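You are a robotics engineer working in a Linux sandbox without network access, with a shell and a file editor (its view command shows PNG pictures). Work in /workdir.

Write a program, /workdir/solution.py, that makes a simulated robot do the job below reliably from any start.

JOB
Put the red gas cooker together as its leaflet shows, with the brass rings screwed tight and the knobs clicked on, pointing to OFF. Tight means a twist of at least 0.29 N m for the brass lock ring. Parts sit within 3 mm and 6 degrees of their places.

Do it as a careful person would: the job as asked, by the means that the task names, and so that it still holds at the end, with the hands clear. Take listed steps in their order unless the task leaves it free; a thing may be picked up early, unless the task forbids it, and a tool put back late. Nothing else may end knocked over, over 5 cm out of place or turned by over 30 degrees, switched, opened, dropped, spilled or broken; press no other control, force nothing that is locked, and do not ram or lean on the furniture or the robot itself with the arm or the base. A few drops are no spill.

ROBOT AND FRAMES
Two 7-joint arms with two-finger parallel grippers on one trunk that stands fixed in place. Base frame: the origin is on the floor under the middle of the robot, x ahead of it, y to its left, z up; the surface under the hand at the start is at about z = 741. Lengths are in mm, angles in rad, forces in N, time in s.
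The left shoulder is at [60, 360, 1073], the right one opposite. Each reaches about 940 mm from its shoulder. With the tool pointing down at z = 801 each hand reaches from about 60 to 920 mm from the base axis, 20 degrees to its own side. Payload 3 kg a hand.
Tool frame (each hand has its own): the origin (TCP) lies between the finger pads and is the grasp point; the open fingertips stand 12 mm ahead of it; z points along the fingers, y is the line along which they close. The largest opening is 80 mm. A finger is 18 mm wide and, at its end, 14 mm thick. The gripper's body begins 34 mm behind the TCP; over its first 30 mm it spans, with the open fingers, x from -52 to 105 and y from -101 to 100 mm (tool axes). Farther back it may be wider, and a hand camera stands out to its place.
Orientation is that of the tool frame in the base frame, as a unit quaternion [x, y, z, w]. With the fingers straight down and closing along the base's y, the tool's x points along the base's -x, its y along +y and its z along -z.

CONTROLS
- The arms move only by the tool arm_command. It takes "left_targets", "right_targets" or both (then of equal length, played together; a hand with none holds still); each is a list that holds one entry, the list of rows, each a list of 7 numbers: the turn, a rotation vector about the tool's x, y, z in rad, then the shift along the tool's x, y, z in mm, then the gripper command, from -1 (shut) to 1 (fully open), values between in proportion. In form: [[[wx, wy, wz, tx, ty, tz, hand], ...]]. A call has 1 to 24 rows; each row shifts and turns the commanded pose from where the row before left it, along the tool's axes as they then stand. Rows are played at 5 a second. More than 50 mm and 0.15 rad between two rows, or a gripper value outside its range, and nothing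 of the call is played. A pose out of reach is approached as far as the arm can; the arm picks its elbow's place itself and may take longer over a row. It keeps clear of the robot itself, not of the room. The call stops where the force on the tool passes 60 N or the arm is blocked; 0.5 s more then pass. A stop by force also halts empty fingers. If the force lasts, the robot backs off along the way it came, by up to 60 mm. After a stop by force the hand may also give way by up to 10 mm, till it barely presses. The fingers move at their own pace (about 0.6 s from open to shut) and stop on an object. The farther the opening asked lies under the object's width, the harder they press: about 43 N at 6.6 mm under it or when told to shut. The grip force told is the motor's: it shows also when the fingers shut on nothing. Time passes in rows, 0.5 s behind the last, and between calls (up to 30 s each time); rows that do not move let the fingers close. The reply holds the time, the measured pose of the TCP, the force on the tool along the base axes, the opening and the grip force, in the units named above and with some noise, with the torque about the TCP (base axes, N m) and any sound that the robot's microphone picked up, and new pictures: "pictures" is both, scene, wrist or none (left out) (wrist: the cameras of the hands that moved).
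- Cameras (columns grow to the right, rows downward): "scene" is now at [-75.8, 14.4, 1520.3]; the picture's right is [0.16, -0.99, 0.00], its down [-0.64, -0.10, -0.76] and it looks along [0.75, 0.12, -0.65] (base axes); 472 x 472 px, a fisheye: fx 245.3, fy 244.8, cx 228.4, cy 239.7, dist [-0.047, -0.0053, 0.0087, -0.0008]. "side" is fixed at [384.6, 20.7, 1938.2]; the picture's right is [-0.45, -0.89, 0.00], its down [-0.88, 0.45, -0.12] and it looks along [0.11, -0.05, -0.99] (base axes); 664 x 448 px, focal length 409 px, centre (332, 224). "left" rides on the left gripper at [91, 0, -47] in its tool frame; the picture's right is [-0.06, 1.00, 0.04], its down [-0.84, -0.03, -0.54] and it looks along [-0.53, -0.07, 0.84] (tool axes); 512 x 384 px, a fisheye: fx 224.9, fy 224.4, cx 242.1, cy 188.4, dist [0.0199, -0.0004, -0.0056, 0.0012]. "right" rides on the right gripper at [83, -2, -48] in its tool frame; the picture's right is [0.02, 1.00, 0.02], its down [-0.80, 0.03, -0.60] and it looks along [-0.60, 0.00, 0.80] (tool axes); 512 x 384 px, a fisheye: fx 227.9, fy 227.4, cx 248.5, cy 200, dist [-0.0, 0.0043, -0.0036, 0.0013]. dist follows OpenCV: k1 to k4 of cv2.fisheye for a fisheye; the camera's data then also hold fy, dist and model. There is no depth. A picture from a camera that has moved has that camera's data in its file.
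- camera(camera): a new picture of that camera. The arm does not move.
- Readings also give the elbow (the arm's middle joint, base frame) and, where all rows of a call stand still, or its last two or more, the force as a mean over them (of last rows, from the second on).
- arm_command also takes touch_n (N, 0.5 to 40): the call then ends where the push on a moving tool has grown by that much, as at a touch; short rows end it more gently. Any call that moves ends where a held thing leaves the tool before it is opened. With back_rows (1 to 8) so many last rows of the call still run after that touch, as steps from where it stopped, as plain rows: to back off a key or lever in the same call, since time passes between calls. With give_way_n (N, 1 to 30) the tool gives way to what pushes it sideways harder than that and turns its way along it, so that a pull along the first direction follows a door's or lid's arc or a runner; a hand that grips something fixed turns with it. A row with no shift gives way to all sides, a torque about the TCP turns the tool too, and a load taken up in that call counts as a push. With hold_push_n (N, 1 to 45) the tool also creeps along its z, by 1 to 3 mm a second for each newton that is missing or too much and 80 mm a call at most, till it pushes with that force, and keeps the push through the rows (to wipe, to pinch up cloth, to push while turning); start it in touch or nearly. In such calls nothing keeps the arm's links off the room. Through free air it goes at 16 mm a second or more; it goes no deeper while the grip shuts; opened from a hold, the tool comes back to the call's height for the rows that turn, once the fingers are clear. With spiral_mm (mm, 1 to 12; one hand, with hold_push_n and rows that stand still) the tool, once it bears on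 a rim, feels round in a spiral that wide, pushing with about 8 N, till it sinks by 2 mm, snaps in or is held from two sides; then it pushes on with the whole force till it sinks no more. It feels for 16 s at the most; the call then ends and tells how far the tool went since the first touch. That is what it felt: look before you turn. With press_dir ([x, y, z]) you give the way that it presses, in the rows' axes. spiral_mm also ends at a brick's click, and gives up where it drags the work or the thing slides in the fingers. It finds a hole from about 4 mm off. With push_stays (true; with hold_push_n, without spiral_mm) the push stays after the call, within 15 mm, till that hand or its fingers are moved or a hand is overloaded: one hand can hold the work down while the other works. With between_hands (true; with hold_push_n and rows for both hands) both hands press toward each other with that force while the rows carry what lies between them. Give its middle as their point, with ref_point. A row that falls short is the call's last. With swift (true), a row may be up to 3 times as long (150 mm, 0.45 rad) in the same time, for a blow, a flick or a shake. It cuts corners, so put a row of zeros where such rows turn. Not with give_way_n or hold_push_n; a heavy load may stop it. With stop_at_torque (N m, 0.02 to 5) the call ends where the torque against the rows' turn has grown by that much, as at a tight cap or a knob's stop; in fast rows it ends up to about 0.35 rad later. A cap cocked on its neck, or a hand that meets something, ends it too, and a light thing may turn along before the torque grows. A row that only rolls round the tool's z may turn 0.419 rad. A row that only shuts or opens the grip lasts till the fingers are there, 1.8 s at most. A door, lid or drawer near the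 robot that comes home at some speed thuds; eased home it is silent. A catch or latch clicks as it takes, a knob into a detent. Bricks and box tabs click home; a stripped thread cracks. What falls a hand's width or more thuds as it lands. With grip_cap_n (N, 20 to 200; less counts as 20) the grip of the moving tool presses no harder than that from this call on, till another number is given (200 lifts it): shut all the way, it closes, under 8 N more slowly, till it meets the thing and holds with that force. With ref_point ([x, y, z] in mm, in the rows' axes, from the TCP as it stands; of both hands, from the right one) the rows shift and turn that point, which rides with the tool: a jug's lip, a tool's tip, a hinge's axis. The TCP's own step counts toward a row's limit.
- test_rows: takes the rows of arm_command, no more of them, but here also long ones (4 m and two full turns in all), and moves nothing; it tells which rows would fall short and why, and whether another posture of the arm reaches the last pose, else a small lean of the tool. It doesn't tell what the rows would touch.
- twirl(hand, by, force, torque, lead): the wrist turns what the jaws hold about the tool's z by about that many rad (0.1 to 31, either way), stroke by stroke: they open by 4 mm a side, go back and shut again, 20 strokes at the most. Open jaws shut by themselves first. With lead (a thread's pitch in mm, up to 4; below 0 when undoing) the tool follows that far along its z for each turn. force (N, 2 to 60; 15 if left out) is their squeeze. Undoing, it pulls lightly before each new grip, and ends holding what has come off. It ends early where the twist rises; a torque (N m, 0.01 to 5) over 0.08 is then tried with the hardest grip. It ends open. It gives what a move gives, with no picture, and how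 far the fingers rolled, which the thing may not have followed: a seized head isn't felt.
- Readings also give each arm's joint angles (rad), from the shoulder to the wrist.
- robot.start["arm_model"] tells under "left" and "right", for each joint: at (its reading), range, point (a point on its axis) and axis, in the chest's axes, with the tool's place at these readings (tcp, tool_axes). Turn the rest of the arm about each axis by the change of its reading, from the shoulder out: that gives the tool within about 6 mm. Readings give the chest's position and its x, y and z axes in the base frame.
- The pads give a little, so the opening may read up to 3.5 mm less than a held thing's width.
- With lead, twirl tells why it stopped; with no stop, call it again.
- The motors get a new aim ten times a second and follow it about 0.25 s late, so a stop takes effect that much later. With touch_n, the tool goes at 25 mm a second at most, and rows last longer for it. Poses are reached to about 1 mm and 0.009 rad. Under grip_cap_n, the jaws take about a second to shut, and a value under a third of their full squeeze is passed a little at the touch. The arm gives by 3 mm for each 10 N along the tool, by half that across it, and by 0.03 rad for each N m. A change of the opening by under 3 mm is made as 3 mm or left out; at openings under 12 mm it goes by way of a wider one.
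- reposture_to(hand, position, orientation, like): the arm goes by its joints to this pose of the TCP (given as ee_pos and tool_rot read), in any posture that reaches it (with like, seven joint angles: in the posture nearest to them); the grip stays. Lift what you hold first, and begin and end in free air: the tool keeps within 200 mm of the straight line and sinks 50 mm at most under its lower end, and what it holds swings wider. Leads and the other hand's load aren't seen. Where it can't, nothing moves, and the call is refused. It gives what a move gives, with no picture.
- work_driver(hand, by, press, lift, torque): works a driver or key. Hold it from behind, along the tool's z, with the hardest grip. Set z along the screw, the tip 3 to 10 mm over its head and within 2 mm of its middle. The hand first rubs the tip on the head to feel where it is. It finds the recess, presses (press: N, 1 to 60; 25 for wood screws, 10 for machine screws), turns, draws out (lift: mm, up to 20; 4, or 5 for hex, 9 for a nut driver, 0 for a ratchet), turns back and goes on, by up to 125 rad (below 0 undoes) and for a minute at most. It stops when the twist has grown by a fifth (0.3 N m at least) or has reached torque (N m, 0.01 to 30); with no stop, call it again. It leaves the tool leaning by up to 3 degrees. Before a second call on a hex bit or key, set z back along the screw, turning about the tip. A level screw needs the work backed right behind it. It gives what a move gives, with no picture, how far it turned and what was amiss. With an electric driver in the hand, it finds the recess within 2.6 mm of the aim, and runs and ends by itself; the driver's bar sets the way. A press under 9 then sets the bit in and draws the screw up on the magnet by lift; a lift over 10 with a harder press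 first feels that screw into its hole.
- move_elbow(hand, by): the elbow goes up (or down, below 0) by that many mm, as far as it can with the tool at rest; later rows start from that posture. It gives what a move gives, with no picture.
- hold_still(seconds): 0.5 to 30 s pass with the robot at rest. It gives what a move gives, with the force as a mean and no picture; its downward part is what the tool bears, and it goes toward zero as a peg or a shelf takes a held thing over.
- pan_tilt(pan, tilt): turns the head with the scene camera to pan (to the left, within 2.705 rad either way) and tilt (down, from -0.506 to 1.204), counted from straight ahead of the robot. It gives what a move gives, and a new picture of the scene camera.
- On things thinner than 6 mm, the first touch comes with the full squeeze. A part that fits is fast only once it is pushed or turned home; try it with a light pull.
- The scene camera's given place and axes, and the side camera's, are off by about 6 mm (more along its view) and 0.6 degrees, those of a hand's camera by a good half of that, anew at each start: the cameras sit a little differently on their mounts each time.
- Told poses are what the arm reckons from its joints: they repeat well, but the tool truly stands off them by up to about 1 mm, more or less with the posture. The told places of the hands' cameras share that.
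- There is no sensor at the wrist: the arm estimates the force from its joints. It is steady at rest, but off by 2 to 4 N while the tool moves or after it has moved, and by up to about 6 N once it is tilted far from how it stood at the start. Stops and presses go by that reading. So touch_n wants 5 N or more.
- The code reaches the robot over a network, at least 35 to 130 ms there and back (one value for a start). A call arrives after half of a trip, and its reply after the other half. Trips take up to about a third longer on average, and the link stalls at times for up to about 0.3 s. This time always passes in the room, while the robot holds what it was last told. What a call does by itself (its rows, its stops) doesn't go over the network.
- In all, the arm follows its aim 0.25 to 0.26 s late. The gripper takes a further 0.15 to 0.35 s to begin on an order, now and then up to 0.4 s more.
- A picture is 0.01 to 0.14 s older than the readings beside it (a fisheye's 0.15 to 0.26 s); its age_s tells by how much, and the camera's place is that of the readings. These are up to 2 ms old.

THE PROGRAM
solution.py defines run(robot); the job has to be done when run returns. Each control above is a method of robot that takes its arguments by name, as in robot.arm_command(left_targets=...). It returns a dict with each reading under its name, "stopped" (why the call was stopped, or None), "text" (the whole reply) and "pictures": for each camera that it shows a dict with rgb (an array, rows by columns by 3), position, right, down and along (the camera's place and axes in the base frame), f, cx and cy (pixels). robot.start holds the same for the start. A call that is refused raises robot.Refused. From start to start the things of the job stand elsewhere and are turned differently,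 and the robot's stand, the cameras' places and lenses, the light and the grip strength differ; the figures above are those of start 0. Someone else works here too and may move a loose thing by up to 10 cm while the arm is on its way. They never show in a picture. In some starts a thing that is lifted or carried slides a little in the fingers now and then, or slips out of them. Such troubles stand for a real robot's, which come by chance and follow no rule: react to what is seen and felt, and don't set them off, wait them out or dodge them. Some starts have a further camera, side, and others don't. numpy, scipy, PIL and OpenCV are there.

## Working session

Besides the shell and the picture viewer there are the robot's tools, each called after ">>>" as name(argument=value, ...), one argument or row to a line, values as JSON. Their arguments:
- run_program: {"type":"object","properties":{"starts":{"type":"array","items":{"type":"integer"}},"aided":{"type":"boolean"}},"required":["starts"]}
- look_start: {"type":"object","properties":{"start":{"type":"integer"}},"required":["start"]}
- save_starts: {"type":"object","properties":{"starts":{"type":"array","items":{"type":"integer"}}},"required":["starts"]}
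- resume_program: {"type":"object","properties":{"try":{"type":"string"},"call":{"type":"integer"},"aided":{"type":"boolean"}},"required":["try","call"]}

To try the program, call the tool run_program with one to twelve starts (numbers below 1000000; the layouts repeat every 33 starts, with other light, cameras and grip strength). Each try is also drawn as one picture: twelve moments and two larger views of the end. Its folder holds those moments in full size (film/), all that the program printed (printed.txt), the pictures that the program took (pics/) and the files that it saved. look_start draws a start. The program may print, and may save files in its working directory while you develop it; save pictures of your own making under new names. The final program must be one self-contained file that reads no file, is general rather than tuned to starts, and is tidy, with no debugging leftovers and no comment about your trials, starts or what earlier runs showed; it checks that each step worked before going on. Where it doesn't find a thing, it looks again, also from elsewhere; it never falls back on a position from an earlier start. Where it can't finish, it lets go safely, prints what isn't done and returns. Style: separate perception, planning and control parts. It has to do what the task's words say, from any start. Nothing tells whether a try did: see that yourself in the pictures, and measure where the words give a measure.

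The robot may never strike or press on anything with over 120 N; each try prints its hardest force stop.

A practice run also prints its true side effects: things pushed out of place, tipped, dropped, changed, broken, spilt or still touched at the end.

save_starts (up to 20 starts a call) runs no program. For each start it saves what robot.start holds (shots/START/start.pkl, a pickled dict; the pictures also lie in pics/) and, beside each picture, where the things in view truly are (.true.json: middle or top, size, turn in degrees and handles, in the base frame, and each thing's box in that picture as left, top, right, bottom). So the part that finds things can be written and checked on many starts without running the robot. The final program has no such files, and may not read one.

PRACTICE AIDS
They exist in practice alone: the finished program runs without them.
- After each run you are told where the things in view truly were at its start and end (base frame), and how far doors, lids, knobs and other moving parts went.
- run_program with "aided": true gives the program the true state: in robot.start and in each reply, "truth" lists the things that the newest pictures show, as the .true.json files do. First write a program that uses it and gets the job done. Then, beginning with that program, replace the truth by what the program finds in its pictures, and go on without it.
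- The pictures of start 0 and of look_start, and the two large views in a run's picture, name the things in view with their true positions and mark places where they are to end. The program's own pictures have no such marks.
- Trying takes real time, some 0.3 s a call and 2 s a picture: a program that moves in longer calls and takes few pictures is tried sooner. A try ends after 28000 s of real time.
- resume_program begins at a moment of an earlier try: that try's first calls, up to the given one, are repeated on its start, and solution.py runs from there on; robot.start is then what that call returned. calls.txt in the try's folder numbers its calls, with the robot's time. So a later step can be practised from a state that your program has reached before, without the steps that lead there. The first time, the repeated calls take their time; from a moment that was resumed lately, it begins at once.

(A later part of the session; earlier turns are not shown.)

```bash
cd /workdir && cat src/f_job.py
```

```text
class Job:
    ATTEMPTS = 14
    # How far over its seat a part first meets what it goes onto.
    ENTRY = {"bowl": 30, "ring": 27.5, "spreader": 9.5, "cover": 6, "knob": 10, "stand": 6}
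    # How far over its seat it may stop when it is lowered: a ring stops on its thread, a knob on its catch.
    STOP = {"bowl": 9, "ring": 13, "spreader": 4, "cover": 3, "knob": 6.5, "stand": 3}
    PITCH, SNUG, TIGHT, TURNING_GRIP, BEARING = 2.0, 0.36, (0.52, 0.52, 0.45, 0.4, 0.4, 0.36), 40, 7
    KNOB_PUSH = 47

    def __init__(self, robot):
        self.robot = robot
        self.arms = {side: Arm(robot, side) for side in SIDES}
        self.arm = self.load = None
        self.scene = self.planner = None
        self.done = []
        self.surveys = 0
        self.unsure = False

    # ---- moving about

    def go(self, goal, hanging=0.0, **options):
        """Takes the working hand to a pose, over everything that is in between."""
        way = self.planner.way_over(self.arm.aim, goal, hanging) if self.planner else [goal]
        self.arm.travel(*way, **options)

    def use(self, side):
        """Makes this hand the working one; the other one goes to rest first."""
        if self.arm and self.arm.side != side:
            self.rest()
        self.arm = self.arms[side]
        return self.arm

    def rest(self):
        self.go(rest_pose(self.arm.side))
        self.arm.straighten()

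    def first_reachable(self, transfers):
        """The first of the transfers that the robot confirms its arm can go through."""
        failed = []
        for transfer in transfers:
            ends = np.r_[transfer.pick, transfer.place, 100 * SIDES[transfer.side]]
            if len(failed) < 12 and all(np.abs(ends - other).max() > 15 for other in failed):
                way = [shifted(tool, height * UP) for tool in (transfer.pick, transfer.place) for height in (80, 0, 80)]
                if self.use(transfer.side).reaches(*way):
                    return transfer
                failed.append(ends)
        return None

    # ---- looking

    def shots_from(self, side, poses):
        shots = []
        for tool in poses:
            self.use(side).opening = 80
            self.go(tool)
            shots.append(self.arm.shot())
        return shots

    def survey(self):
        """Shots of the whole table. Each survey takes them from other places than the two before."""
        shift = SURVEY_SHIFTS[self.surveys % len(SURVEY_SHIFTS)]
        self.surveys += 1
        return [shot for side in SIDES
                for shot in self.shots_from(side, [shifted(tool, shift) for tool in survey_poses(side)])]

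    def feel_cooker(self, cooker):
        """The height of the cooker's top."""
        side, tool = feeling_pose(cooker)
        arm = self.use(side)
        arm.opening = 0
        arm.travel(shifted(tool, 140 * UP), shifted(tool, 35 * UP))
        top = cooker[2, 3] - 35 + arm.feel(shifted(tool, -35 * UP), step=3)
        arm.travel(shifted(tool, 140 * UP))
        if top < cooker[2, 3] - 32:
            raise Trouble("the cooker's top was not felt")
        return top

    def learn_scene(self):
        """Finds the cooker, measures it and the cameras' mounts, and finds the parts."""
        shots = self.survey()
        spotted = spot_cooker([View(shot) for shot in shots], ROUGH_TABLE + COOKER_HEIGHT, COOKER_OUTLINE)
        if spotted is None:
            raise Trouble("the cooker was not found")
        cooker, size = spotted
        close = []
        for side in reversed(SIDES):
            close += self.shots_from(side, calibration_poses(side, cooker))
            if side == feeling_pose(cooker)[0]:
                cooker[2, 3] = self.feel_cooker(cooker)
        cooker, size, mounts, quality = calibrate([View(shot) for shot in shots + close], cooker, size)
        if quality < 0.6:
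            raise Trouble("the cooker could not be measured")
        self.scene = Scene(cooker, size, mounts)
        self.take_stock([self.scene.view(shot) for shot in shots])
        self.planner = Planner(self.scene)

    def look_again(self):
        """Finds out anew where everything is."""
        views = [self.scene.view(shot) for shot in self.survey()]
        self.scene.find_cooker(views)
        self.take_stock(views)

    def take_stock(self, views):
        self.scene.take_stock(views)
        self.scene.map_surroundings(views)
        self.unsure = False

    # ---- handling parts

    def holding(self):
        return self.load is not None and self.arm.width() > max(self.load[1].grip.width - 8, 0.4)

    def pick(self, part, transfer):
        """Looks at the part from close by, takes it and lifts it a little."""
        scene, grip, arm = self.scene, transfer.grip, self.use(transfer.side)
        on_part = np.linalg.inv(part.frame) @ tool_frame(transfer.pick)
        arm.opening = max(grip.opening, 50)
        first = bowl_pinch(scene.size, grip, transfer.pick)[0] if part.kind is BOWL else transfer.pick
        self.go(shifted(first, 55 * UP))
        shot = arm.shot()
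        if not scene.update_part(shot, part):
            scene.parts.remove(part)
            scene.take_stock([scene.view(shot)])
            raise Trouble(f"the {part.kind.name} is not where it was")
        goal = tool_pose(part.frame @ on_part, transfer.pick[3])
        way = bowl_pinch(scene.size, grip, goal) if part.kind is BOWL else [goal]
        clear = part.frame[2, 3] + scene.size * part.kind.height + 21 - way[0][2]
        arm.opening = grip.opening
        arm.travel(shifted(way[0], (clear + 10) * UP), shifted(way[0], clear * UP), step=8)
        short = arm.feel(shifted(way[0], (clear - 3) * UP), way[0], step=3.5)
        if short > 4:
            raise Trouble(f"the fingers met something over the {part.kind.name}")
        if arm.reply["stopped"]:
            arm.move(shifted(arm.aim, 1.5 * UP))
        arm.grip(0, SOFT_GRIP)
        if not -5 < arm.width() - grip.width < 4 + 8 * (part.kind is BOWL):
            raise Trouble(f"the fingers missed the {part.kind.name}")
        part.state = "held"
        self.load = part, Transfer(arm.side, grip, goal, goal, 0)
        if part.kind is BOWL:
            arm.move(way[1], turn=2.3)
            arm.move(way[2], step=3)
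        arm.grip(0, FULL_GRIP)
        arm.travel(shifted(arm.aim, 30 * UP), step=10)

    def carry(self, part, transfer, goal_of, look_heights):
        """Carries the held part over a goal, looking as it comes down. Gives the tool's pose at the goal."""
        scene, arm = self.scene, self.arm
        meant = np.linalg.inv(tool_frame(transfer.grip.tool))
        turn = np.linalg.inv(goal_of()) @ tool_frame(transfer.place) @ meant
        goal = transfer.place
        self.go(shifted(goal, look_heights[0] * UP), transfer.grip.tool[2], step=30)
        for height in look_heights:
            if height != look_heights[0]:
                arm.travel(shifted(goal, (height + 8) * UP), shifted(goal, height * UP), step=10)
            shot = arm.shot()
            held = scene.held_frame(shot, part.kind, meant) if self.holding() else None
            if held is None:
                raise Trouble(f"the {part.kind.name} does not show in the hand")
            if scene.on_cooker(goal) and not scene.update_cooker(shot, (part.kind, shot.tool @ held)):
                self.unsure = True
                raise Trouble("the cooker is not where it was")
            goal = tool_pose(goal_of() @ turn @ np.linalg.inv(held), goal[3])
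        return goal

    def release(self, part, grip):
        """Opens the fingers and draws them away from the part."""
        arm = self.arm
        if part.kind is BOWL:
            arm.move(shifted(arm.pose(), 4.5 * UP))
        arm.grip(grip.width + 10)
        self.load = None
        away = -25 * arm.frame()[:3, 2] if part.kind is BOWL else 25 * UP
        arm.travel(shifted(arm.aim, away), step=8)
        arm.opening = 80
        arm.travel(shifted(arm.aim, 30 * UP), step=6)

    def click_on(self):
        """Pushes the held knob down till its catch is heard."""
        arm = self.arm
        for _ in range(10):
            if "snap" in arm.heard or "click" in arm.heard:
                arm.move(shifted(arm.pose(), -2 * UP))
                return
            if arm.read("ft_force")[2] > self.KNOB_PUSH:
                break
            arm.move(shifted(arm.aim, -4 * UP), step=2)
        raise Trouble("the knob did not click on")

    def place(self, part, side, transfer):
        """Sets the held part on its seat, lets go and checks how it sits."""
        scene, arm, kind = self.scene, self.arm, part.kind
        entry = scene.size * self.ENTRY[kind.family]
        goal = self.carry(part, transfer, lambda: scene.seat(kind, side), (entry + 50, entry + 14))
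        arm.heard = ""
        arm.travel(shifted(goal, (entry + 10) * UP), shifted(goal, (entry + 5) * UP), step=3)
        short = arm.feel(shifted(goal, (entry + 3) * UP), shifted(goal, -2 * UP)) - 2
        if scene.size * self.STOP[kind.family] < short < entry + 3:
            arm.feel_round()
            short = arm.feel(shifted(arm.aim, min(goal[2] - 2 - arm.aim[2], 0) * UP)) - 2
        if short > scene.size * self.STOP[kind.family]:
            raise Trouble(f"the {kind.name} stopped {short:.0f} mm over its seat")
        if kind is KNOB:
            self.click_on()
        part.state, part.side, part.frame = "fitted", side, scene.seat(kind, side)
        self.release(part, transfer.grip)
        part.frame = part.frame @ upright([0, 0, short * (kind is RING)])

    def finish(self, part):
        """Tightens a part that lies on its seat, if it is a ring, and checks how it sits."""
        scene, kind = self.scene, part.kind
        if kind is RING:
            self.tighten(part)
        shot = self.arm.shot()
        scene.update_cooker(shot)
        frame = scene.frame_at_seat(shot, kind, part.side)
        if frame is None:
            scene.parts.remove(part)
            raise Trouble(f"the {kind.name} does not show on its seat")
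        part.frame = frame
        self.done.append((kind, part.side))

    def tighten(self, ring):
        """Screws a ring down, stroke by stroke, till it is tight."""
        scene = self.scene
        stroke = self.first_reachable(self.planner.strokes(ring, {side: arm.aim[3] for side, arm in self.arms.items()}))
        if stroke is None:
            raise Trouble("no hand can turn the lock ring")
        arm, sweep = self.arm, stroke.pick[3] - stroke.place[3]
        height = ring.frame[2, 3] - scene.seat(RING, ring.side)[2, 3]
        arm.opening = stroke.grip.opening
        self.go(shifted(stroke.pick, 45 * UP))
        on_cooker = np.linalg.inv(scene.cooker) @ tool_frame(stroke.pick)
        scene.update_cooker(arm.shot())
        first = tool_pose(scene.cooker @ on_cooker, stroke.pick[3])
        arm.travel(shifted(first, (height + 16) * UP), step=10)
        if arm.feel(shifted(first, height * UP), step=4) > 4:
            raise Trouble("the fingers met something over the lock ring")
        snug, torques = False, list(self.TIGHT)
        while torques and height > -3 * self.PITCH:
            start = shifted(first, max(height, 0) * UP)
            arm.travel(start)
            arm.grip(0, self.TURNING_GRIP)
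            if abs(arm.width() - stroke.grip.width) > 5:
                raise Trouble("the fingers missed the lock ring")
            if snug and self.turn(35, 1.5, torques.pop(0)):
                return self.release(ring, stroke.grip)
            late = height < 1.1 * self.PITCH
            snug = not snug and self.turn(min(sweep, 90) if late else sweep, 4 if late else 8, self.SNUG)
            height += self.PITCH * (arm.aim[3] - start[3]) / 360
            arm.grip(stroke.grip.width + 10)
        raise Trouble("the lock ring does not get tight")

    def turn(self, angle, pace, torque):
        """Turns the held ring clockwise, bearing on it so that the cooker does not turn along.

        Tells whether the twist grew by that torque.
        """
        arm, start = self.arm, self.arm.aim
        arm.move(shifted(start, -self.BEARING * UP), step=3)
        stopped = arm.move(arm.aim - [0, 0, self.PITCH * angle / 360, angle, 0, 0], turn=pace, stop_at_torque=torque)
        if stopped and "torque" not in stopped:
            raise Trouble(f"the lock ring could not be turned: {stopped}")
        if not stopped:
            arm.move(shifted(arm.aim, self.BEARING * UP))
        return bool(stopped)

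    # ---- the job

    def fit_one(self, places):
        """Fits one of the parts that a step still lacks."""
        scene, planner = self.scene, self.planner
        if self.unsure or any(scene.missing()[kind] for kind, _ in places):
            self.look_again()
        for part in scene.parts:
            if (part.kind, part.side) in places:
                return self.finish(part)
        if not any(scene.loose(kind) for kind, _ in places):
            raise Trouble(f"the {places[0][0].name} was not found")
        part, side = planner.first_move(places)
        seat = scene.seat(part.kind, side)
        transfer = self.first_reachable(planner.transfers(part, seat))
        if transfer:
            self.pick(part, transfer)
            self.place(part, side, transfer)
            return self.finish(part)
        transfer = self.first_reachable(planner.relays(part, seat))
        if transfer is None:
            raise Trouble(f"no hand can take the {part.kind.name}")
        self.pick(part, transfer)
        self.set_down(part, transfer)

    def set_down(self, part, transfer):
        spot = tool_frame(transfer.place) @ np.linalg.inv(tool_frame(transfer.grip.tool))
        goal = self.carry(part, transfer, lambda: spot, (30,))
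        self.arm.feel(shifted(goal, 15 * UP), shifted(goal, -1 * UP))
        part.state, part.frame = "loose", spot
        self.release(part, transfer.grip)

    def free_hand(self):
        """After a trouble: puts back what the working hand holds, or notes that it is lost, and clears the hand."""
        arm = self.arm
        with suppress(Trouble):
            arm.move(arm.aim)
            if self.holding():
                arm.travel(shifted(arm.aim, 40 * UP), step=8)
                return self.set_down(*self.load)
        with suppress(Trouble):
            if self.holding():
                arm.feel(shifted(arm.aim, (self.scene.table - arm.aim[2]) * UP), step=4)
        if self.load:
            self.scene.parts.remove(self.load[0])
            self.load = None
        with suppress(Trouble):
            arm.grip(arm.width() + 12 * (arm.opening == 0))
            arm.move(shifted(arm.aim, 50 * UP), step=8)

    def persist(self, action, is_done):
        """Repeats an action till its aim is reached, and tells whether it was."""
        for _ in range(self.ATTEMPTS):
            if is_done():
                break
            try:
                action()
            except Trouble as trouble:
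                print(f"Trouble: {trouble}.")
                self.free_hand()
        return is_done()

    def open_places(self, places):
        return [place for place in places if place not in self.done]

    def assemble(self):
        for side in SIDES:
            self.use(side)
        if self.persist(self.learn_scene, lambda: self.planner is not None):
            for step in STEPS:
                if not self.persist(lambda: self.fit_one(self.open_places(step)), lambda: not self.open_places(step)):
                    break
        with suppress(Trouble):
            self.rest()
        left = [f"{kind.name} ({side})" for kind, side in self.open_places(PLACES)]
        print("Not done: " + ", ".join(left) if left else "The cooker is put together.")


def run(robot):
    Job(robot).assemble()
```

```bash
cd /workdir && cat dev/build.py dev/log.py dev/drops.py dev/data.py dev/dropset.py dev/t_fall.py dev/ed.py; ls dev runs | head -120
```

```text
import glob,sys
src=''.join(open(f).read() for f in sorted(glob.glob('/workdir/src/[a-z]_*.py')))
open('/workdir/sol.py','w').write(src.rstrip()+'\n')
open('/workdir/solution.py','w').write(src.rstrip()+'\n'+''.join('\n\n'+open('/workdir/dev/'+f+'.py').read() for f in sys.argv[1:]))
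import pickle, time
np.set_printoptions(suppress=True, linewidth=250, precision=1, floatmode="maxprec")
_G = {"n": 0, "truth": [], "job": None}
def _f(v): return "[" + " ".join(f"{x:.1f}" for x in np.ravel(v)) + "]"
def _x(F): return _f(np.r_[F[:3, 3], Rotation.from_matrix(F[:3, :3]).as_rotvec(degrees=True)])
def _wrap(cls, name, after, before=None):
    old = getattr(cls, name)
    def new(self, *a, **k):
        pre = before(self, *a, **k) if before else None
        out = old(self, *a, **k)
        after(self, out, pre, *a, **k)
        return out
    setattr(cls, name, new)
def _true(name, p):
    T = [t for t in _G["truth"] if t["name"].endswith(name)]
    if not T: return ""
    t = min(T, key=lambda t: np.linalg.norm(np.array(t["centre"]) - p[:3]))
    return f"TRUE d{_f(np.r_[t['centre'][:2], t['foot_top_z'][0]] - p[:3])} yaw {t['yaw'] + 90} tilt {t['tilt']}"
def _moved(self, out, pre, *way, **k):
    e = self.pose() - way[-1]
    extra = self.reply["text"].split("head pan")[-1].split("\n", 1)[1:]
    extra = [l for l in "".join(extra).splitlines() if not l.startswith("stops so far")]
    print(f"   {self.reply['clock']:.1f} {self.side[0]} to {_f(way[-1])} e {_f(e)} F {_f(self.read('ft_force'))} Tz {self.read('torque')[2]} w {self.width()}/{self.opening:.0f}",
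          {x: k[x] for x in k if x not in ("step", "turn")} or "", "q" + _f(self.read("joint angles")) if not k else "", "|".join(extra)[:160])
_wrap(Arm, "move", _moved)
class _Spy:
    def __init__(s, r): s.r = r
    def __getattr__(s, n): return getattr(s.r, n)
    def test_rows(s, **k):
        r = s.r.test_rows(**k); _G["test"] = f"{len(list(k.values())[0][0])} rows " + r["text"]; return r
_wrap(Arm, "reaches", lambda self, out, pre, *way: out or print("  UNREACHABLE", self.side, _f(way[1]), _f(way[-2]), _G["test"].replace("\n", "|")[:400]))
def _shot(self):
    r = self.robot.camera(camera=self.side); _G["truth"] = r.get("truth", []); _G["n"] += 1
    shot = Shot(self.side, r["pictures"][self.side], self.frame(), self.width())
    sc = _G["job"].scene
    state = sc and dict(cooker=sc.cooker, size=sc.size, mounts=sc.mounts, leaflet=sc.leaflet, parts=[(p.kind.name, p.frame, p.state, p.side) for p in sc.parts])
    pickle.dump(dict(shot=(shot.side, {**shot.picture, "rgb": cv2.imencode(".png", np.asarray(shot.picture["rgb"]))[1]}, shot.tool, shot.opening), truth=_G["truth"], scene=state), open(f"s{_G['n']:03d}.pkl", "wb"))
    print("   shot", _G["n"])
    return shot
Arm.shot = _shot
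_track = track
def track(*a, **k):
    out = _track(*a, **k); _G.setdefault("q", []).append(round(out[1], 2)); return out
def _q0(): _G["q"] = []
_wrap(Scene, "update_part", lambda s, out, pre, shot, part: print("  PART", part.kind.name, out, _G["q"], _x(np.linalg.inv(pre) @ part.frame), round(yaw_of(part.frame), 1), _true(part.kind.name, part.frame[:3, 3])), lambda s, shot, part: _q0() or part.frame)
_wrap(Scene, "update_cooker", lambda s, out, pre, *a, **k: print("  COOKER", out, _G["q"], _x(np.linalg.inv(pre) @ s.cooker)), lambda s, *a, **k: _q0() or s.cooker)
_wrap(Scene, "held_frame", lambda s, out, pre, shot, kind, exp, *a: print("  HELD", _G["q"], out is not None and _x(np.linalg.inv(exp) @ out) + f" tilt {tilt_of(shot.tool @ out):.1f}", _true(kind.name, (shot.tool @ (exp if out is None else out))[:3, 3])), lambda *a: _q0())
_wrap(Scene, "frame_at_seat", lambda s, out, pre, shot, kind, side: print("  SEAT", kind.name, side, _G["q"], out is not None and _x(np.linalg.inv(s.seat(kind, side)) @ out), _true(kind.name, s.seat(kind, side)[:3, 3])), lambda *a: _q0())
_wrap(Scene, "take_stock", lambda s, out, pre, *a, **k: print("  STOCK missing", [k.name for k in s.missing().elements()], "size", round(s.size, 3), _x(s.cooker)))
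_wrap(Job, "pick", lambda *a: None, lambda s, part, t: print("PICK", part.kind.name, t.side, _f(t.pick), _f(t.place), round(t.cost, 2), "t", max(a.reply["clock"] for a in s.arms.values())))
_wrap(Job, "__init__", lambda s, *a: _G.update(job=s))
_wrap(Trouble, "__init__", lambda s, out, pre, *a: print("TROUBLE", *a))

import builtins
_log = open("log.txt", "w")
def print(*a):
    builtins.print(*a, file=_log, flush=True)
_run = run
def run(robot):
    import traceback
    try: _run(_Spy(robot))
    except Exception: print("CRASH", traceback.format_exc())
    builtins.print("".join(l[:110] for l in open("log.txt") if l.startswith(("TROUBLE", "CRASH", "The cooker is", "Not done")))[-500:])
import random
_R = random.Random(); _D = {"arm": False, "n": Counter(), "miss": False}
P_DROP, P_MISS, SKIP = 0.6, 0.35, True
_go = Job.go
def _go2(self, goal, hanging=0.0, **k):
    if self.load and self.scene.on_cooker(goal) and _D["n"][self.load[0].kind.family] < 2 and _R.random() < P_DROP:
        arm = self.arm; _D["n"][self.load[0].kind.family] += 1
        rows = arm.rows(self.planner.way_over(arm.aim, goal, hanging), k.get("step", 40), 8)
        i = _R.randrange(2, max(len(rows) - 1, 3)); rows = rows[:i + 4]
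        for r in rows[i:]: r[6] = min(self.load[1].grip.width + (30 if self.load[0].kind is BOWL else 14), 80) / 40 - 1
        if len(rows) > 24: arm.play(rows[:-12]); rows = rows[-12:]
        arm.play(rows); arm.aim = arm.wound_pose(); arm.opening = (rows[-1][6] + 1) * 40; arm.move(shifted(arm.aim, 5 * UP), step=1); arm.grip(0)
        print("DROP", self.load[0].kind.name, _f(arm.aim))
        raise Trouble("dropped " + self.load[0].kind.name)
    return _go(self, goal, hanging, **k)
Job.go = _go2
_carry = Job.carry
def _carry2(self, part, *a):
    goal = _carry(self, part, *a)
    if self.scene.on_cooker(goal) and _R.random() < P_MISS:
        a = _R.random() * 6.28; d = 2.6 * np.array([np.cos(a), np.sin(a), 0]); print("  OFFSET", _f(d)); goal = shifted(goal, d)
    return goal
Job.carry = _carry2
_fit = Job.fit_one
def _fit2(self, places):
    if SKIP and any(self.scene.missing()[kind] for kind, _ in places):
        self.look_again()
        for kind, side in places:
            if self.scene.missing()[kind]:
                print("SKIP", kind.name); self.done.append((kind, side)); self.scene.parts.append(Part(kind, upright([3000, 0, 0]), "gone")); return
    return _fit(self, places)
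Job.fit_one = _fit2
_wrap(Job, "__init__", lambda s, *a: _R.seed(float(sum(s.robot.start["left_ee_pos"]))))
import pickle,glob,sys; sys.path.insert(0,'/workdir')
from camlib import *
def data(s): return pickle.load(open(sorted(glob.glob(f'/workdir/runs/*_start{s}/data.pkl'))[-1],'rb'))
import sol as S, time
np.set_printoptions(suppress=True,linewidth=200)
def shots(D,key): return [S.Shot(h,p,S.tool_frame(q),80) for h,p,q in D[key]]
def truths(D,name): return [t for t in D['truth'] if t['name'].endswith(name)]
def draw(v,items,f=2,mask=True):
    im=gam(np.asarray(v.lens['rgb']),0.7).copy()
    im=cv2.resize(im,None,fx=f,fy=f,interpolation=cv2.INTER_CUBIC)
    if mask:
        cs=cv2.findContours(cv2.resize(v.clear,None,fx=f,fy=f,interpolation=0),cv2.RETR_LIST,cv2.CHAIN_APPROX_NONE)[0]; cv2.drawContours(im,cs,-1,(0,255,255),1)
    for o,F in items:
        px,n,fa,sh=v.trace(o,v.from_base@F)
        for u in px[sh]: cv2.circle(im,(int(round((u[0]+.5)*f-.5)),int(round((u[1]+.5)*f-.5))),1 if f>=2 else 0,(0,255,0),-1)
    return im
KINDS={k.name:k for k,_ in S.PLACES}
def rec(run,n):
    d=pickle.load(open(f'/workdir/runs/{run}/s{n:03d}.pkl','rb')); h,p,T,o=d['shot']; p['rgb']=cv2.imdecode(p['rgb'],1); st=d['scene']; sc=None
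    if st:
        sc=S.Scene(st['cooker'],st['size'],st['mounts']); sc.leaflet=st['leaflet']; sc.parts=[S.Part(KINDS[a],b,c,e) for a,b,c,e in st['parts']]
    return S.Shot(h,p,T,o),sc,d['truth']
def events(pattern,tag):
    for f in sorted(glob.glob(f'/workdir/runs/{pattern}/log.txt')):
        n=0; pick=''
        for l in open(f):
            if l.startswith('   shot'): n=int(l.split()[1])
            if l.startswith('PICK'): pick=l
            if l.strip().startswith(tag): yield f.split('/')[-2],n,pick,l
def true_of(T,name,p):
    T=[t for t in T if t['name'].endswith(name)]
    return min(T,key=lambda t:np.linalg.norm(np.array(t['centre'])-p[:3])) if T else None
from data import *
import re
def drops(pattern):
    """yields run, kind name, drop pose, survey shot numbers, truth of the dropped part"""
    for f in sorted(glob.glob(f'/workdir/runs/{pattern}/log.txt')):
        L=open(f).read().splitlines(); run=f.split('/')[-2]; n=0
        for i,l in enumerate(L):
            if l.startswith('   shot'): n=int(l.split()[1])
            if l.startswith('PICK'): name=' '.join(l[5:l.index('[')].split()[:-1])
            m=re.match(r'\s+[\d.]+ (\w) to \[([^]]*)\] e \[([^]]*)\]',l)
            if m: at=np.array(m.group(2).split(),float)+np.array(m.group(3).split(),float)
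            if l.startswith('DROP') or l.startswith('TROUBLE') and ('slipped' in l or 'left the tool' in l):
                ns=[]
                for x in L[i+1:]:
                    if x.startswith('   shot'): ns.append(int(x.split()[1]))
                    if x.startswith('PICK'): ns=[]
                    if 'STOCK' in x and len(ns)>=8: break
                else: continue
                ns=ns[-8:]; T={}
                for k in ns:
                    sh,sc,t=rec(run,k); T.update({tuple(u['centre']):u for u in t if u['name'].endswith(name)})
                others=[p.frame[:3,3]+[0,0,p.kind.height/2] for p in sc.parts if p.kind.name==name]
                T=sorted(T.values(),key=lambda t:-min([np.linalg.norm(t['centre']-o) for o in others]+[1e3]))
                yield run,name,at,ns,T[0] if T else None,sc,l.startswith('DROP')
if __name__=='__main__':
    D=list(drops(sys.argv[1])); pickle.dump([(a,b,c,d,e) for a,b,c,d,e,_,_ in D],open('/tmp/drops.pkl','wb'))
    for j,(run,name,at,ns,t,sc,inj) in sorted(enumerate(D),key=lambda e:e[1][1].split()[-1]):
        if t is None: print(j,run[-2:],name,"UNSEEN",end=" | "); continue
        loc=S.apply(np.linalg.inv(sc.cooker),[t['centre'],at[:3]])
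        print(j,run[-2:],name.split()[-1][:5],'' if inj else 'SLIP','h%.0f'%(at[2]-sc.table),'x%.0f'%loc[1,0],'d%.0f'%np.linalg.norm(t['centre'][:2]-at[:2]),'at %.0f,%.0f'%tuple(loc[0,:2]),'z%.0f'%(t['centre'][2]-sc.table-t['size'][2]/2),'T%d'%t['tilt'],end=' | ')
from data import *
D=pickle.load(open('/tmp/drops.pkl','rb')); rng=np.random.default_rng(1); ims=[]
for j in [0,4,18,44,25,22,52,73,59,53,64,9,8,62,63,16,24][int(sys.argv[1])::2]:
    run,name,at,ns,t=D[j]
    sc=rec(run,ns[-1])[1]; c=np.array(t['centre'])
    V=sorted([sc.view(rec(run,n)[0]) for n in ns],key=lambda v:-v.worth(S.RING.outline,S.upright(c)))[:3]; k=KINDS[name]; t0=time.time()
    spot=np.r_[c[:2]+rng.normal(0,.25*k.radius,2),sc.cooker[2,3] if sc.on_cooker(c) else sc.table]
    print('\n',j,name.split()[-1][:5],'T%d'%t['tilt'],end=': '); o=S.sized(S.all_round(k),sc.size)
    for tl in ((0,60),(60,120),(120,180)):
        F,q=S.search_any_way_up(V,k,sc.size,spot,tl)
        e=S.apply(F,[[0,0,sc.size*k.height/2]])[0]-c; n=np.mean([v.trace(o,v.from_base@F)[2].sum() for v in V])
        print('T%.0f q%.2f n%.0f ev%.0f e%.0f'%(S.tilt_of(F),q,n,(q-.35)*n,np.linalg.norm(e)),end=' | ',flush=True)
        if tl[0]<=t['tilt']<=tl[1] and j in (0,4,18,22,52,73,59,53):
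            for v in V:
                u=(4*v.project([c])[0]).astype(int); ims.append(cv2.copyMakeBorder(draw(v,[(o,F)],4),120,120,120,120,0)[u[1]:u[1]+240,u[0]:u[0]+240])
save('/tmp/f%s.png'%sys.argv[1],grid(ims,3))
def edit(f,*pairs):
    f='/workdir/src/'+f if '/' not in f else f
    s=open(f).read()
    for a,b in pairs:
        assert s.count(a)==1,(s.count(a),a)
        s=s.replace(a,b)
    open(f,'w').write(s)
def swap(f,start,end,new):
    f='/workdir/src/'+f if '/' not in f else f
    s=open(f).read(); assert s.count(start)==1,(s.count(start),start); a=s.index(start); b=s.index(end,a+1) if end else len(s)
    open(f,'w').write(s[:a]+new+s[b:])
dev:
base.py
build.py
cal33.pkl
cal34.pkl
cal35.pkl
cal36.pkl
cal37.pkl
cal38.pkl
cal39.pkl
cal40.pkl
cal41.pkl
cal42.pkl
cal43.pkl
cal44.pkl
ctl.py
data.py
drops.py
dropset.py
ed.py
exp_bowl.py
exp_ring.py
find.pkl
layouts.py
log.py
measure.py
plan_all.sh
ring.py
slips.py
t_bowl.py
t_cal.py
t_fall.py
t_find.py
t_knob.py
t_plan.py
t_prof.py
t_why.py

runs:
003_start2
004_start2
005_start2
006_start2
007_start2
008_start2
009_start2
010_start2
011_start2
012_start2
013_start2
014_start2
015_start2
016_start2
017_start2
018_start2
019_start33
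019_start34
019_start35
019_start36
019_start37
019_start38
019_start39
019_start40
019_start41
019_start42
019_start43
019_start44
020_start35
020_start36
020_start37
020_start39
021_start35
021_start36
021_start37
021_start39
021_start40
021_start51
022_start37
023_start35
023_start36
023_start37
023_start40
023_start51
024_start45
024_start46
024_start47
024_start48
024_start49
024_start50
024_start52
024_start53
024_start54
024_start55
```

```bash
cd /workdir && cat dev/slips.py; cd dev && python dropset.py '02[34]_*' | fold -w 220; cd ..; for r in runs/023_* runs/024_*; do echo "== $r"; grep -E "^(TROUBLE|CRASH|Not done|The cooker)" $r/log.txt | grep -v dropped | cut -c1-100 | uniq -c | head -8; done
```

```text
import glob,sys,re
tot=0
for f in sorted(glob.glob('/workdir/runs/%s/log.txt'%sys.argv[1])):
    L=open(f).read().splitlines(); n=0; out=[]
    for i,l in enumerate(L):
        if l.startswith('PICK'): n+=1; pick=l
        if 'the held thing left' in l and not l.startswith('TROUBLE'): out.append(f"{n}:{pick[5:pick.index('[')].strip()}")
    tot+=n; print(f.split('/')[-2],n,out)
print(tot)
5 46 bowl  h162 x-57 d74 at -60,110 z58 T5 | 11 47 bowl  h162 x-42 d62 at 20,-94 z57 T0 | 12 47 bowl  h168 x-147 d247 at 20,-94 z58 T0 | 19 48 bowl  h171 x-198 d56 at -184,-316 z-0 T0 | 20 48 bowl  h171 x-80 d144 at -132
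,-210 z34 T45 | 21 48 bowl SLIP h70 x-255 d24 at -232,280 z-0 T0 | 29 49 bowl  h170 x-115 d128 at -139,-330 z-1 T0 | 30 49 bowl SLIP h68 x-187 d25 at -175,-312 z-1 T0 | 31 49 bowl  h170 x-48 d71 at 8,16 z62 T5 | 39 50 bo
wl  h161 x-41 d62 at 21,-91 z58 T0 | 40 50 bowl  h161 x-43 d123 at 9,18 z63 T7 | 54 53 bowl  h161 x-47 d70 at -17,-5 z61 T8 | 55 53 bowl  h161 x-169 d85 at -221,285 z1 T0 | 68 55 bowl  h161 x-88 d53 at -58,-230 z-1 T0 | 
69 55 bowl  h161 x-64 d64 at -37,-197 z31 T46 | 8 46 cover  h159 x-53 d137 at -174,-62 z-1 T180 | 9 46 cover  h158 x-106 d71 at -176,-111 z-1 T180 | 10 46 cover SLIP h16 x-176 d4 at -179,-109 z-1 T180 | 15 47 cover  h169
 x-60 d41 at -86,-48 z64 T13 | 16 47 cover  h173 x-2 d77 at -44,-11 z58 T0 | 36 49 cover SLIP h17 x-166 d3 at -165,37 z-1 T0 | 37 49 cover  h165 x-86 d75 at -156,35 z-1 T0 | 38 49 cover  h178 x20 d97 at -74,119 z58 T0 | 
58 53 cover  h161 x-74 d62 at -134,-60 z1 T0 | 59 53 cover  h167 x20 d44 at -23,-88 z69 T27 | 66 54 cover  h151 x-32 d22 at -38,282 z-1 T0 | 67 54 cover SLIP h46 x-39 d6 at -44,278 z-1 T0 | 74 55 large burner cover UNSEE
N | 75 55 cover  h156 x-127 d55 at -167,-75 z-1 T180 | 0 35 knob SLIP h166 x-145 d59 at -204,-146 z3 T90 | 4 51 knob SLIP h173 x-111 d154 at -253,106 z-1 T129 | 17 47 knob  h170 x-70 d46 at -59,287 z-0 T0 | 18 47 knob  h
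168 x-68 d132 at -41,279 z-1 T129 | 25 48 knob  h159 x-79 d407 at -348,262 z-1 T129 | 26 48 knob  h179 x-92 d51 at -96,314 z-1 T0 | 44 50 knob  h174 x-156 d87 at -204,-182 z-1 T129 | 45 50 knob UNSEEN | 60 53 knob  h166 
x-63 d70 at -61,206 z1 T0 | 1 37 ring SLIP h47 x-259 d3 at -261,100 z-1 T0 | 13 47 ring  h162 x20 d88 at -49,39 z64 T6 | 22 48 ring  h165 x22 d113 at 132,124 z-0 T180 | 23 48 ring  h153 x-185 d404 at 132,125 z0 T180 | 32
 49 ring  h154 x-82 d136 at -150,-271 z16 T90 | 33 49 ring  h156 x-132 d51 at -178,-169 z-1 T0 | 41 50 ring SLIP h17 x-202 d2 at -202,-42 z-1 T0 | 49 52 ring  h147 x-90 d41 at -119,90 z0 T180 | 50 52 ring SLIP h18 x-119 
d1 at -118,89 z0 T180 | 51 52 ring  h152 x-8 d217 at -221,126 z0 T0 | 56 53 ring  h142 x-228 d62 at -289,-38 z0 T0 | 57 53 ring  h154 x-8 d57 at -64,-75 z55 T0 | 61 54 ring  h155 x-132 d56 at -181,-41 z-1 T0 | 62 54 ring
  h165 x22 d43 at -19,-85 z70 T20 | 70 55 ring  h149 x-51 d40 at -91,82 z54 T0 | 71 55 ring  h154 x-6 d77 at -75,-38 z54 T0 | 3 51 sprea SLIP h47 x-196 d256 at 21,95 z81 T0 | 6 46 sprea  h161 x4 d51 at -11,-1 z53 T0 | 7 
46 sprea  h139 x-140 d36 at -131,-283 z-1 T0 | 14 47 sprea  h158 x-150 d40 at -190,94 z0 T0 | 24 48 sprea  h166 x21 d79 at -58,100 z60 T0 | 34 49 sprea  h147 x-207 d55 at -259,31 z0 T0 | 35 49 sprea  h160 x-252 d65 at -3
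12,-59 z0 T0 | 42 50 sprea  h151 x-98 d29 at -126,-29 z0 T0 | 43 50 sprea  h158 x-141 d84 at -223,43 z0 T0 | 52 52 sprea  h155 x20 d41 at -14,-63 z64 T26 | 53 52 sprea  h158 x-31 d235 at -262,18 z-1 T180 | 63 54 sprea  h
164 x22 d27 at -2,83 z79 T41 | 64 54 sprea SLIP h46 x-222 d87 at -146,64 z-1 T180 | 65 54 sprea  h156 x-105 d81 at -186,15 z-1 T0 | 72 55 sprea  h154 x-94 d58 at -151,104 z-0 T0 | 73 55 sprea  h162 x20 d14 at 32,79 z72 T
45 | 2 40 stand SLIP h92 x-17 d40 at 17,292 z-1 T0 | 27 48 stand  h215 x2 d107 at 43,-324 z-0 T0 | 28 48 stand  h216 x8 d111 at 63,-328 z-0 T0 | 46 50 pot stand UNSEEN | 47 50 pot stand UNSEEN | 48 50 pot stand UNSEEN | == runs/023_start35
      1 TROUBLE the knob stopped 8 mm over its seat
      1 TROUBLE the right arm was stopped: stopped in row 8 (right hand): the held thing left the tool; the 
      3 TROUBLE the knob was not found
== runs/023_start36
      1 TROUBLE the fingers met something over the lock ring
      1 TROUBLE the lock ring is not where it was
      5 TROUBLE the cooker is not where it was
== runs/023_start37
      1 TROUBLE the left arm was stopped: stopped in row 4 (left hand): the held thing left the tool; the co
      1 TROUBLE the lock ring does not show in the hand
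      6 TROUBLE the cooker is not where it was
== runs/023_start40
      1 TROUBLE the left arm was stopped: stopped in row 4 (left hand): the held thing left the tool; the co
      2 TROUBLE the cooker is not where it was
      1 TROUBLE the right arm was stopped: stopped in row 4 (right hand): the held thing left the tool; the 
== runs/023_start51
      1 TROUBLE the left arm was stopped: stopped in row 4 (left hand): the held thing left the tool; the co
      1 TROUBLE the left arm was stopped: stopped in row 8 (left hand): the held thing left the tool; the co
      4 TROUBLE the knob was not found
== runs/024_start45
     14 TROUBLE the right arm fell short of a pose
      1 Not done: drip bowl (left), drip bowl (right), lock ring (left), lock ring (right), large flame spre
== runs/024_start46
      1 TROUBLE the small burner cover stopped 5 mm over its seat
      1 TROUBLE the small burner cover stopped 3 mm over its seat
      1 TROUBLE a part slipped out of the right hand
      1 TROUBLE the small burner cover stopped 6 mm over its seat
      3 TROUBLE the small burner cover stopped 7 mm over its seat
      1 TROUBLE the small burner cover stopped 12 mm over its seat
      1 TROUBLE the small burner cover stopped 10 mm over its seat
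      1 TROUBLE the small burner cover stopped 6 mm over its seat
== runs/024_start47
      1 TROUBLE the knob is not where it was
     10 TROUBLE the cooker is not where it was
      1 Not done: knob (right), pot stand (left), pot stand (right)
== runs/024_start48
      1 TROUBLE the drip bowl does not show in the hand
      1 TROUBLE a part slipped out of the left hand
      1 The cooker is put together.
== runs/024_start49
      1 TROUBLE a part slipped out of the right hand
      1 TROUBLE a part slipped out of the left hand
     14 TROUBLE the fingers met something over the knob
      1 Not done: knob (left), knob (right), pot stand (left), pot stand (right)
== runs/024_start50
      2 TROUBLE the lock ring is not where it was
      1 TROUBLE a part slipped out of the right hand
      1 TROUBLE the right arm fell short of a pose
      6 TROUBLE the cooker is not where it was
      2 TROUBLE a part slipped out of the left hand
      2 TROUBLE the cooker is not where it was
      1 TROUBLE the pot stand stopped 4 mm over its seat
      6 TROUBLE the cooker is not where it was
== runs/024_start52
      1 TROUBLE a part slipped out of the left hand
      8 TROUBLE the large flame spreader stopped 12 mm over its seat
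      3 TROUBLE the large flame spreader stopped 13 mm over its seat
      1 Not done: large flame spreader (left), large burner cover (left), small burner cover (right), knob (
== runs/024_start53
      1 TROUBLE the cooker is not where it was
      1 TROUBLE the drip bowl does not show in the hand
      1 TROUBLE the fingers met something over the small burner cover
     13 TROUBLE no hand can take the knob
      1 TROUBLE the right arm was stopped: stopped in row 19 (right hand): the force on the tool passed its 
      1 Not done: knob (left), knob (right), pot stand (left), pot stand (right)
== runs/024_start54
      1 TROUBLE a part slipped out of the right hand
      1 TROUBLE the fingers met something over the small flame spreader
      1 TROUBLE the small flame spreader is not where it was
      4 TROUBLE the large burner cover stopped 13 mm over its seat
      1 TROUBLE a part slipped out of the left hand
      2 TROUBLE the large burner cover stopped 13 mm over its seat
      1 TROUBLE the large burner cover stopped 12 mm over its seat
      1 TROUBLE the large burner cover stopped 13 mm over its seat
== runs/024_start55
      1 TROUBLE the fingers missed the lock ring
      1 TROUBLE the lock ring is not where it was
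      1 TROUBLE the left arm fell short of a pose
      1 TROUBLE the large burner cover stopped 11 mm over its seat
      1 TROUBLE the large burner cover stopped 13 mm over its seat
      2 TROUBLE the large burner cover stopped 12 mm over its seat
      2 TROUBLE the large burner cover stopped 13 mm over its seat
      1 TROUBLE the large burner cover stopped 11 mm over its seat
```

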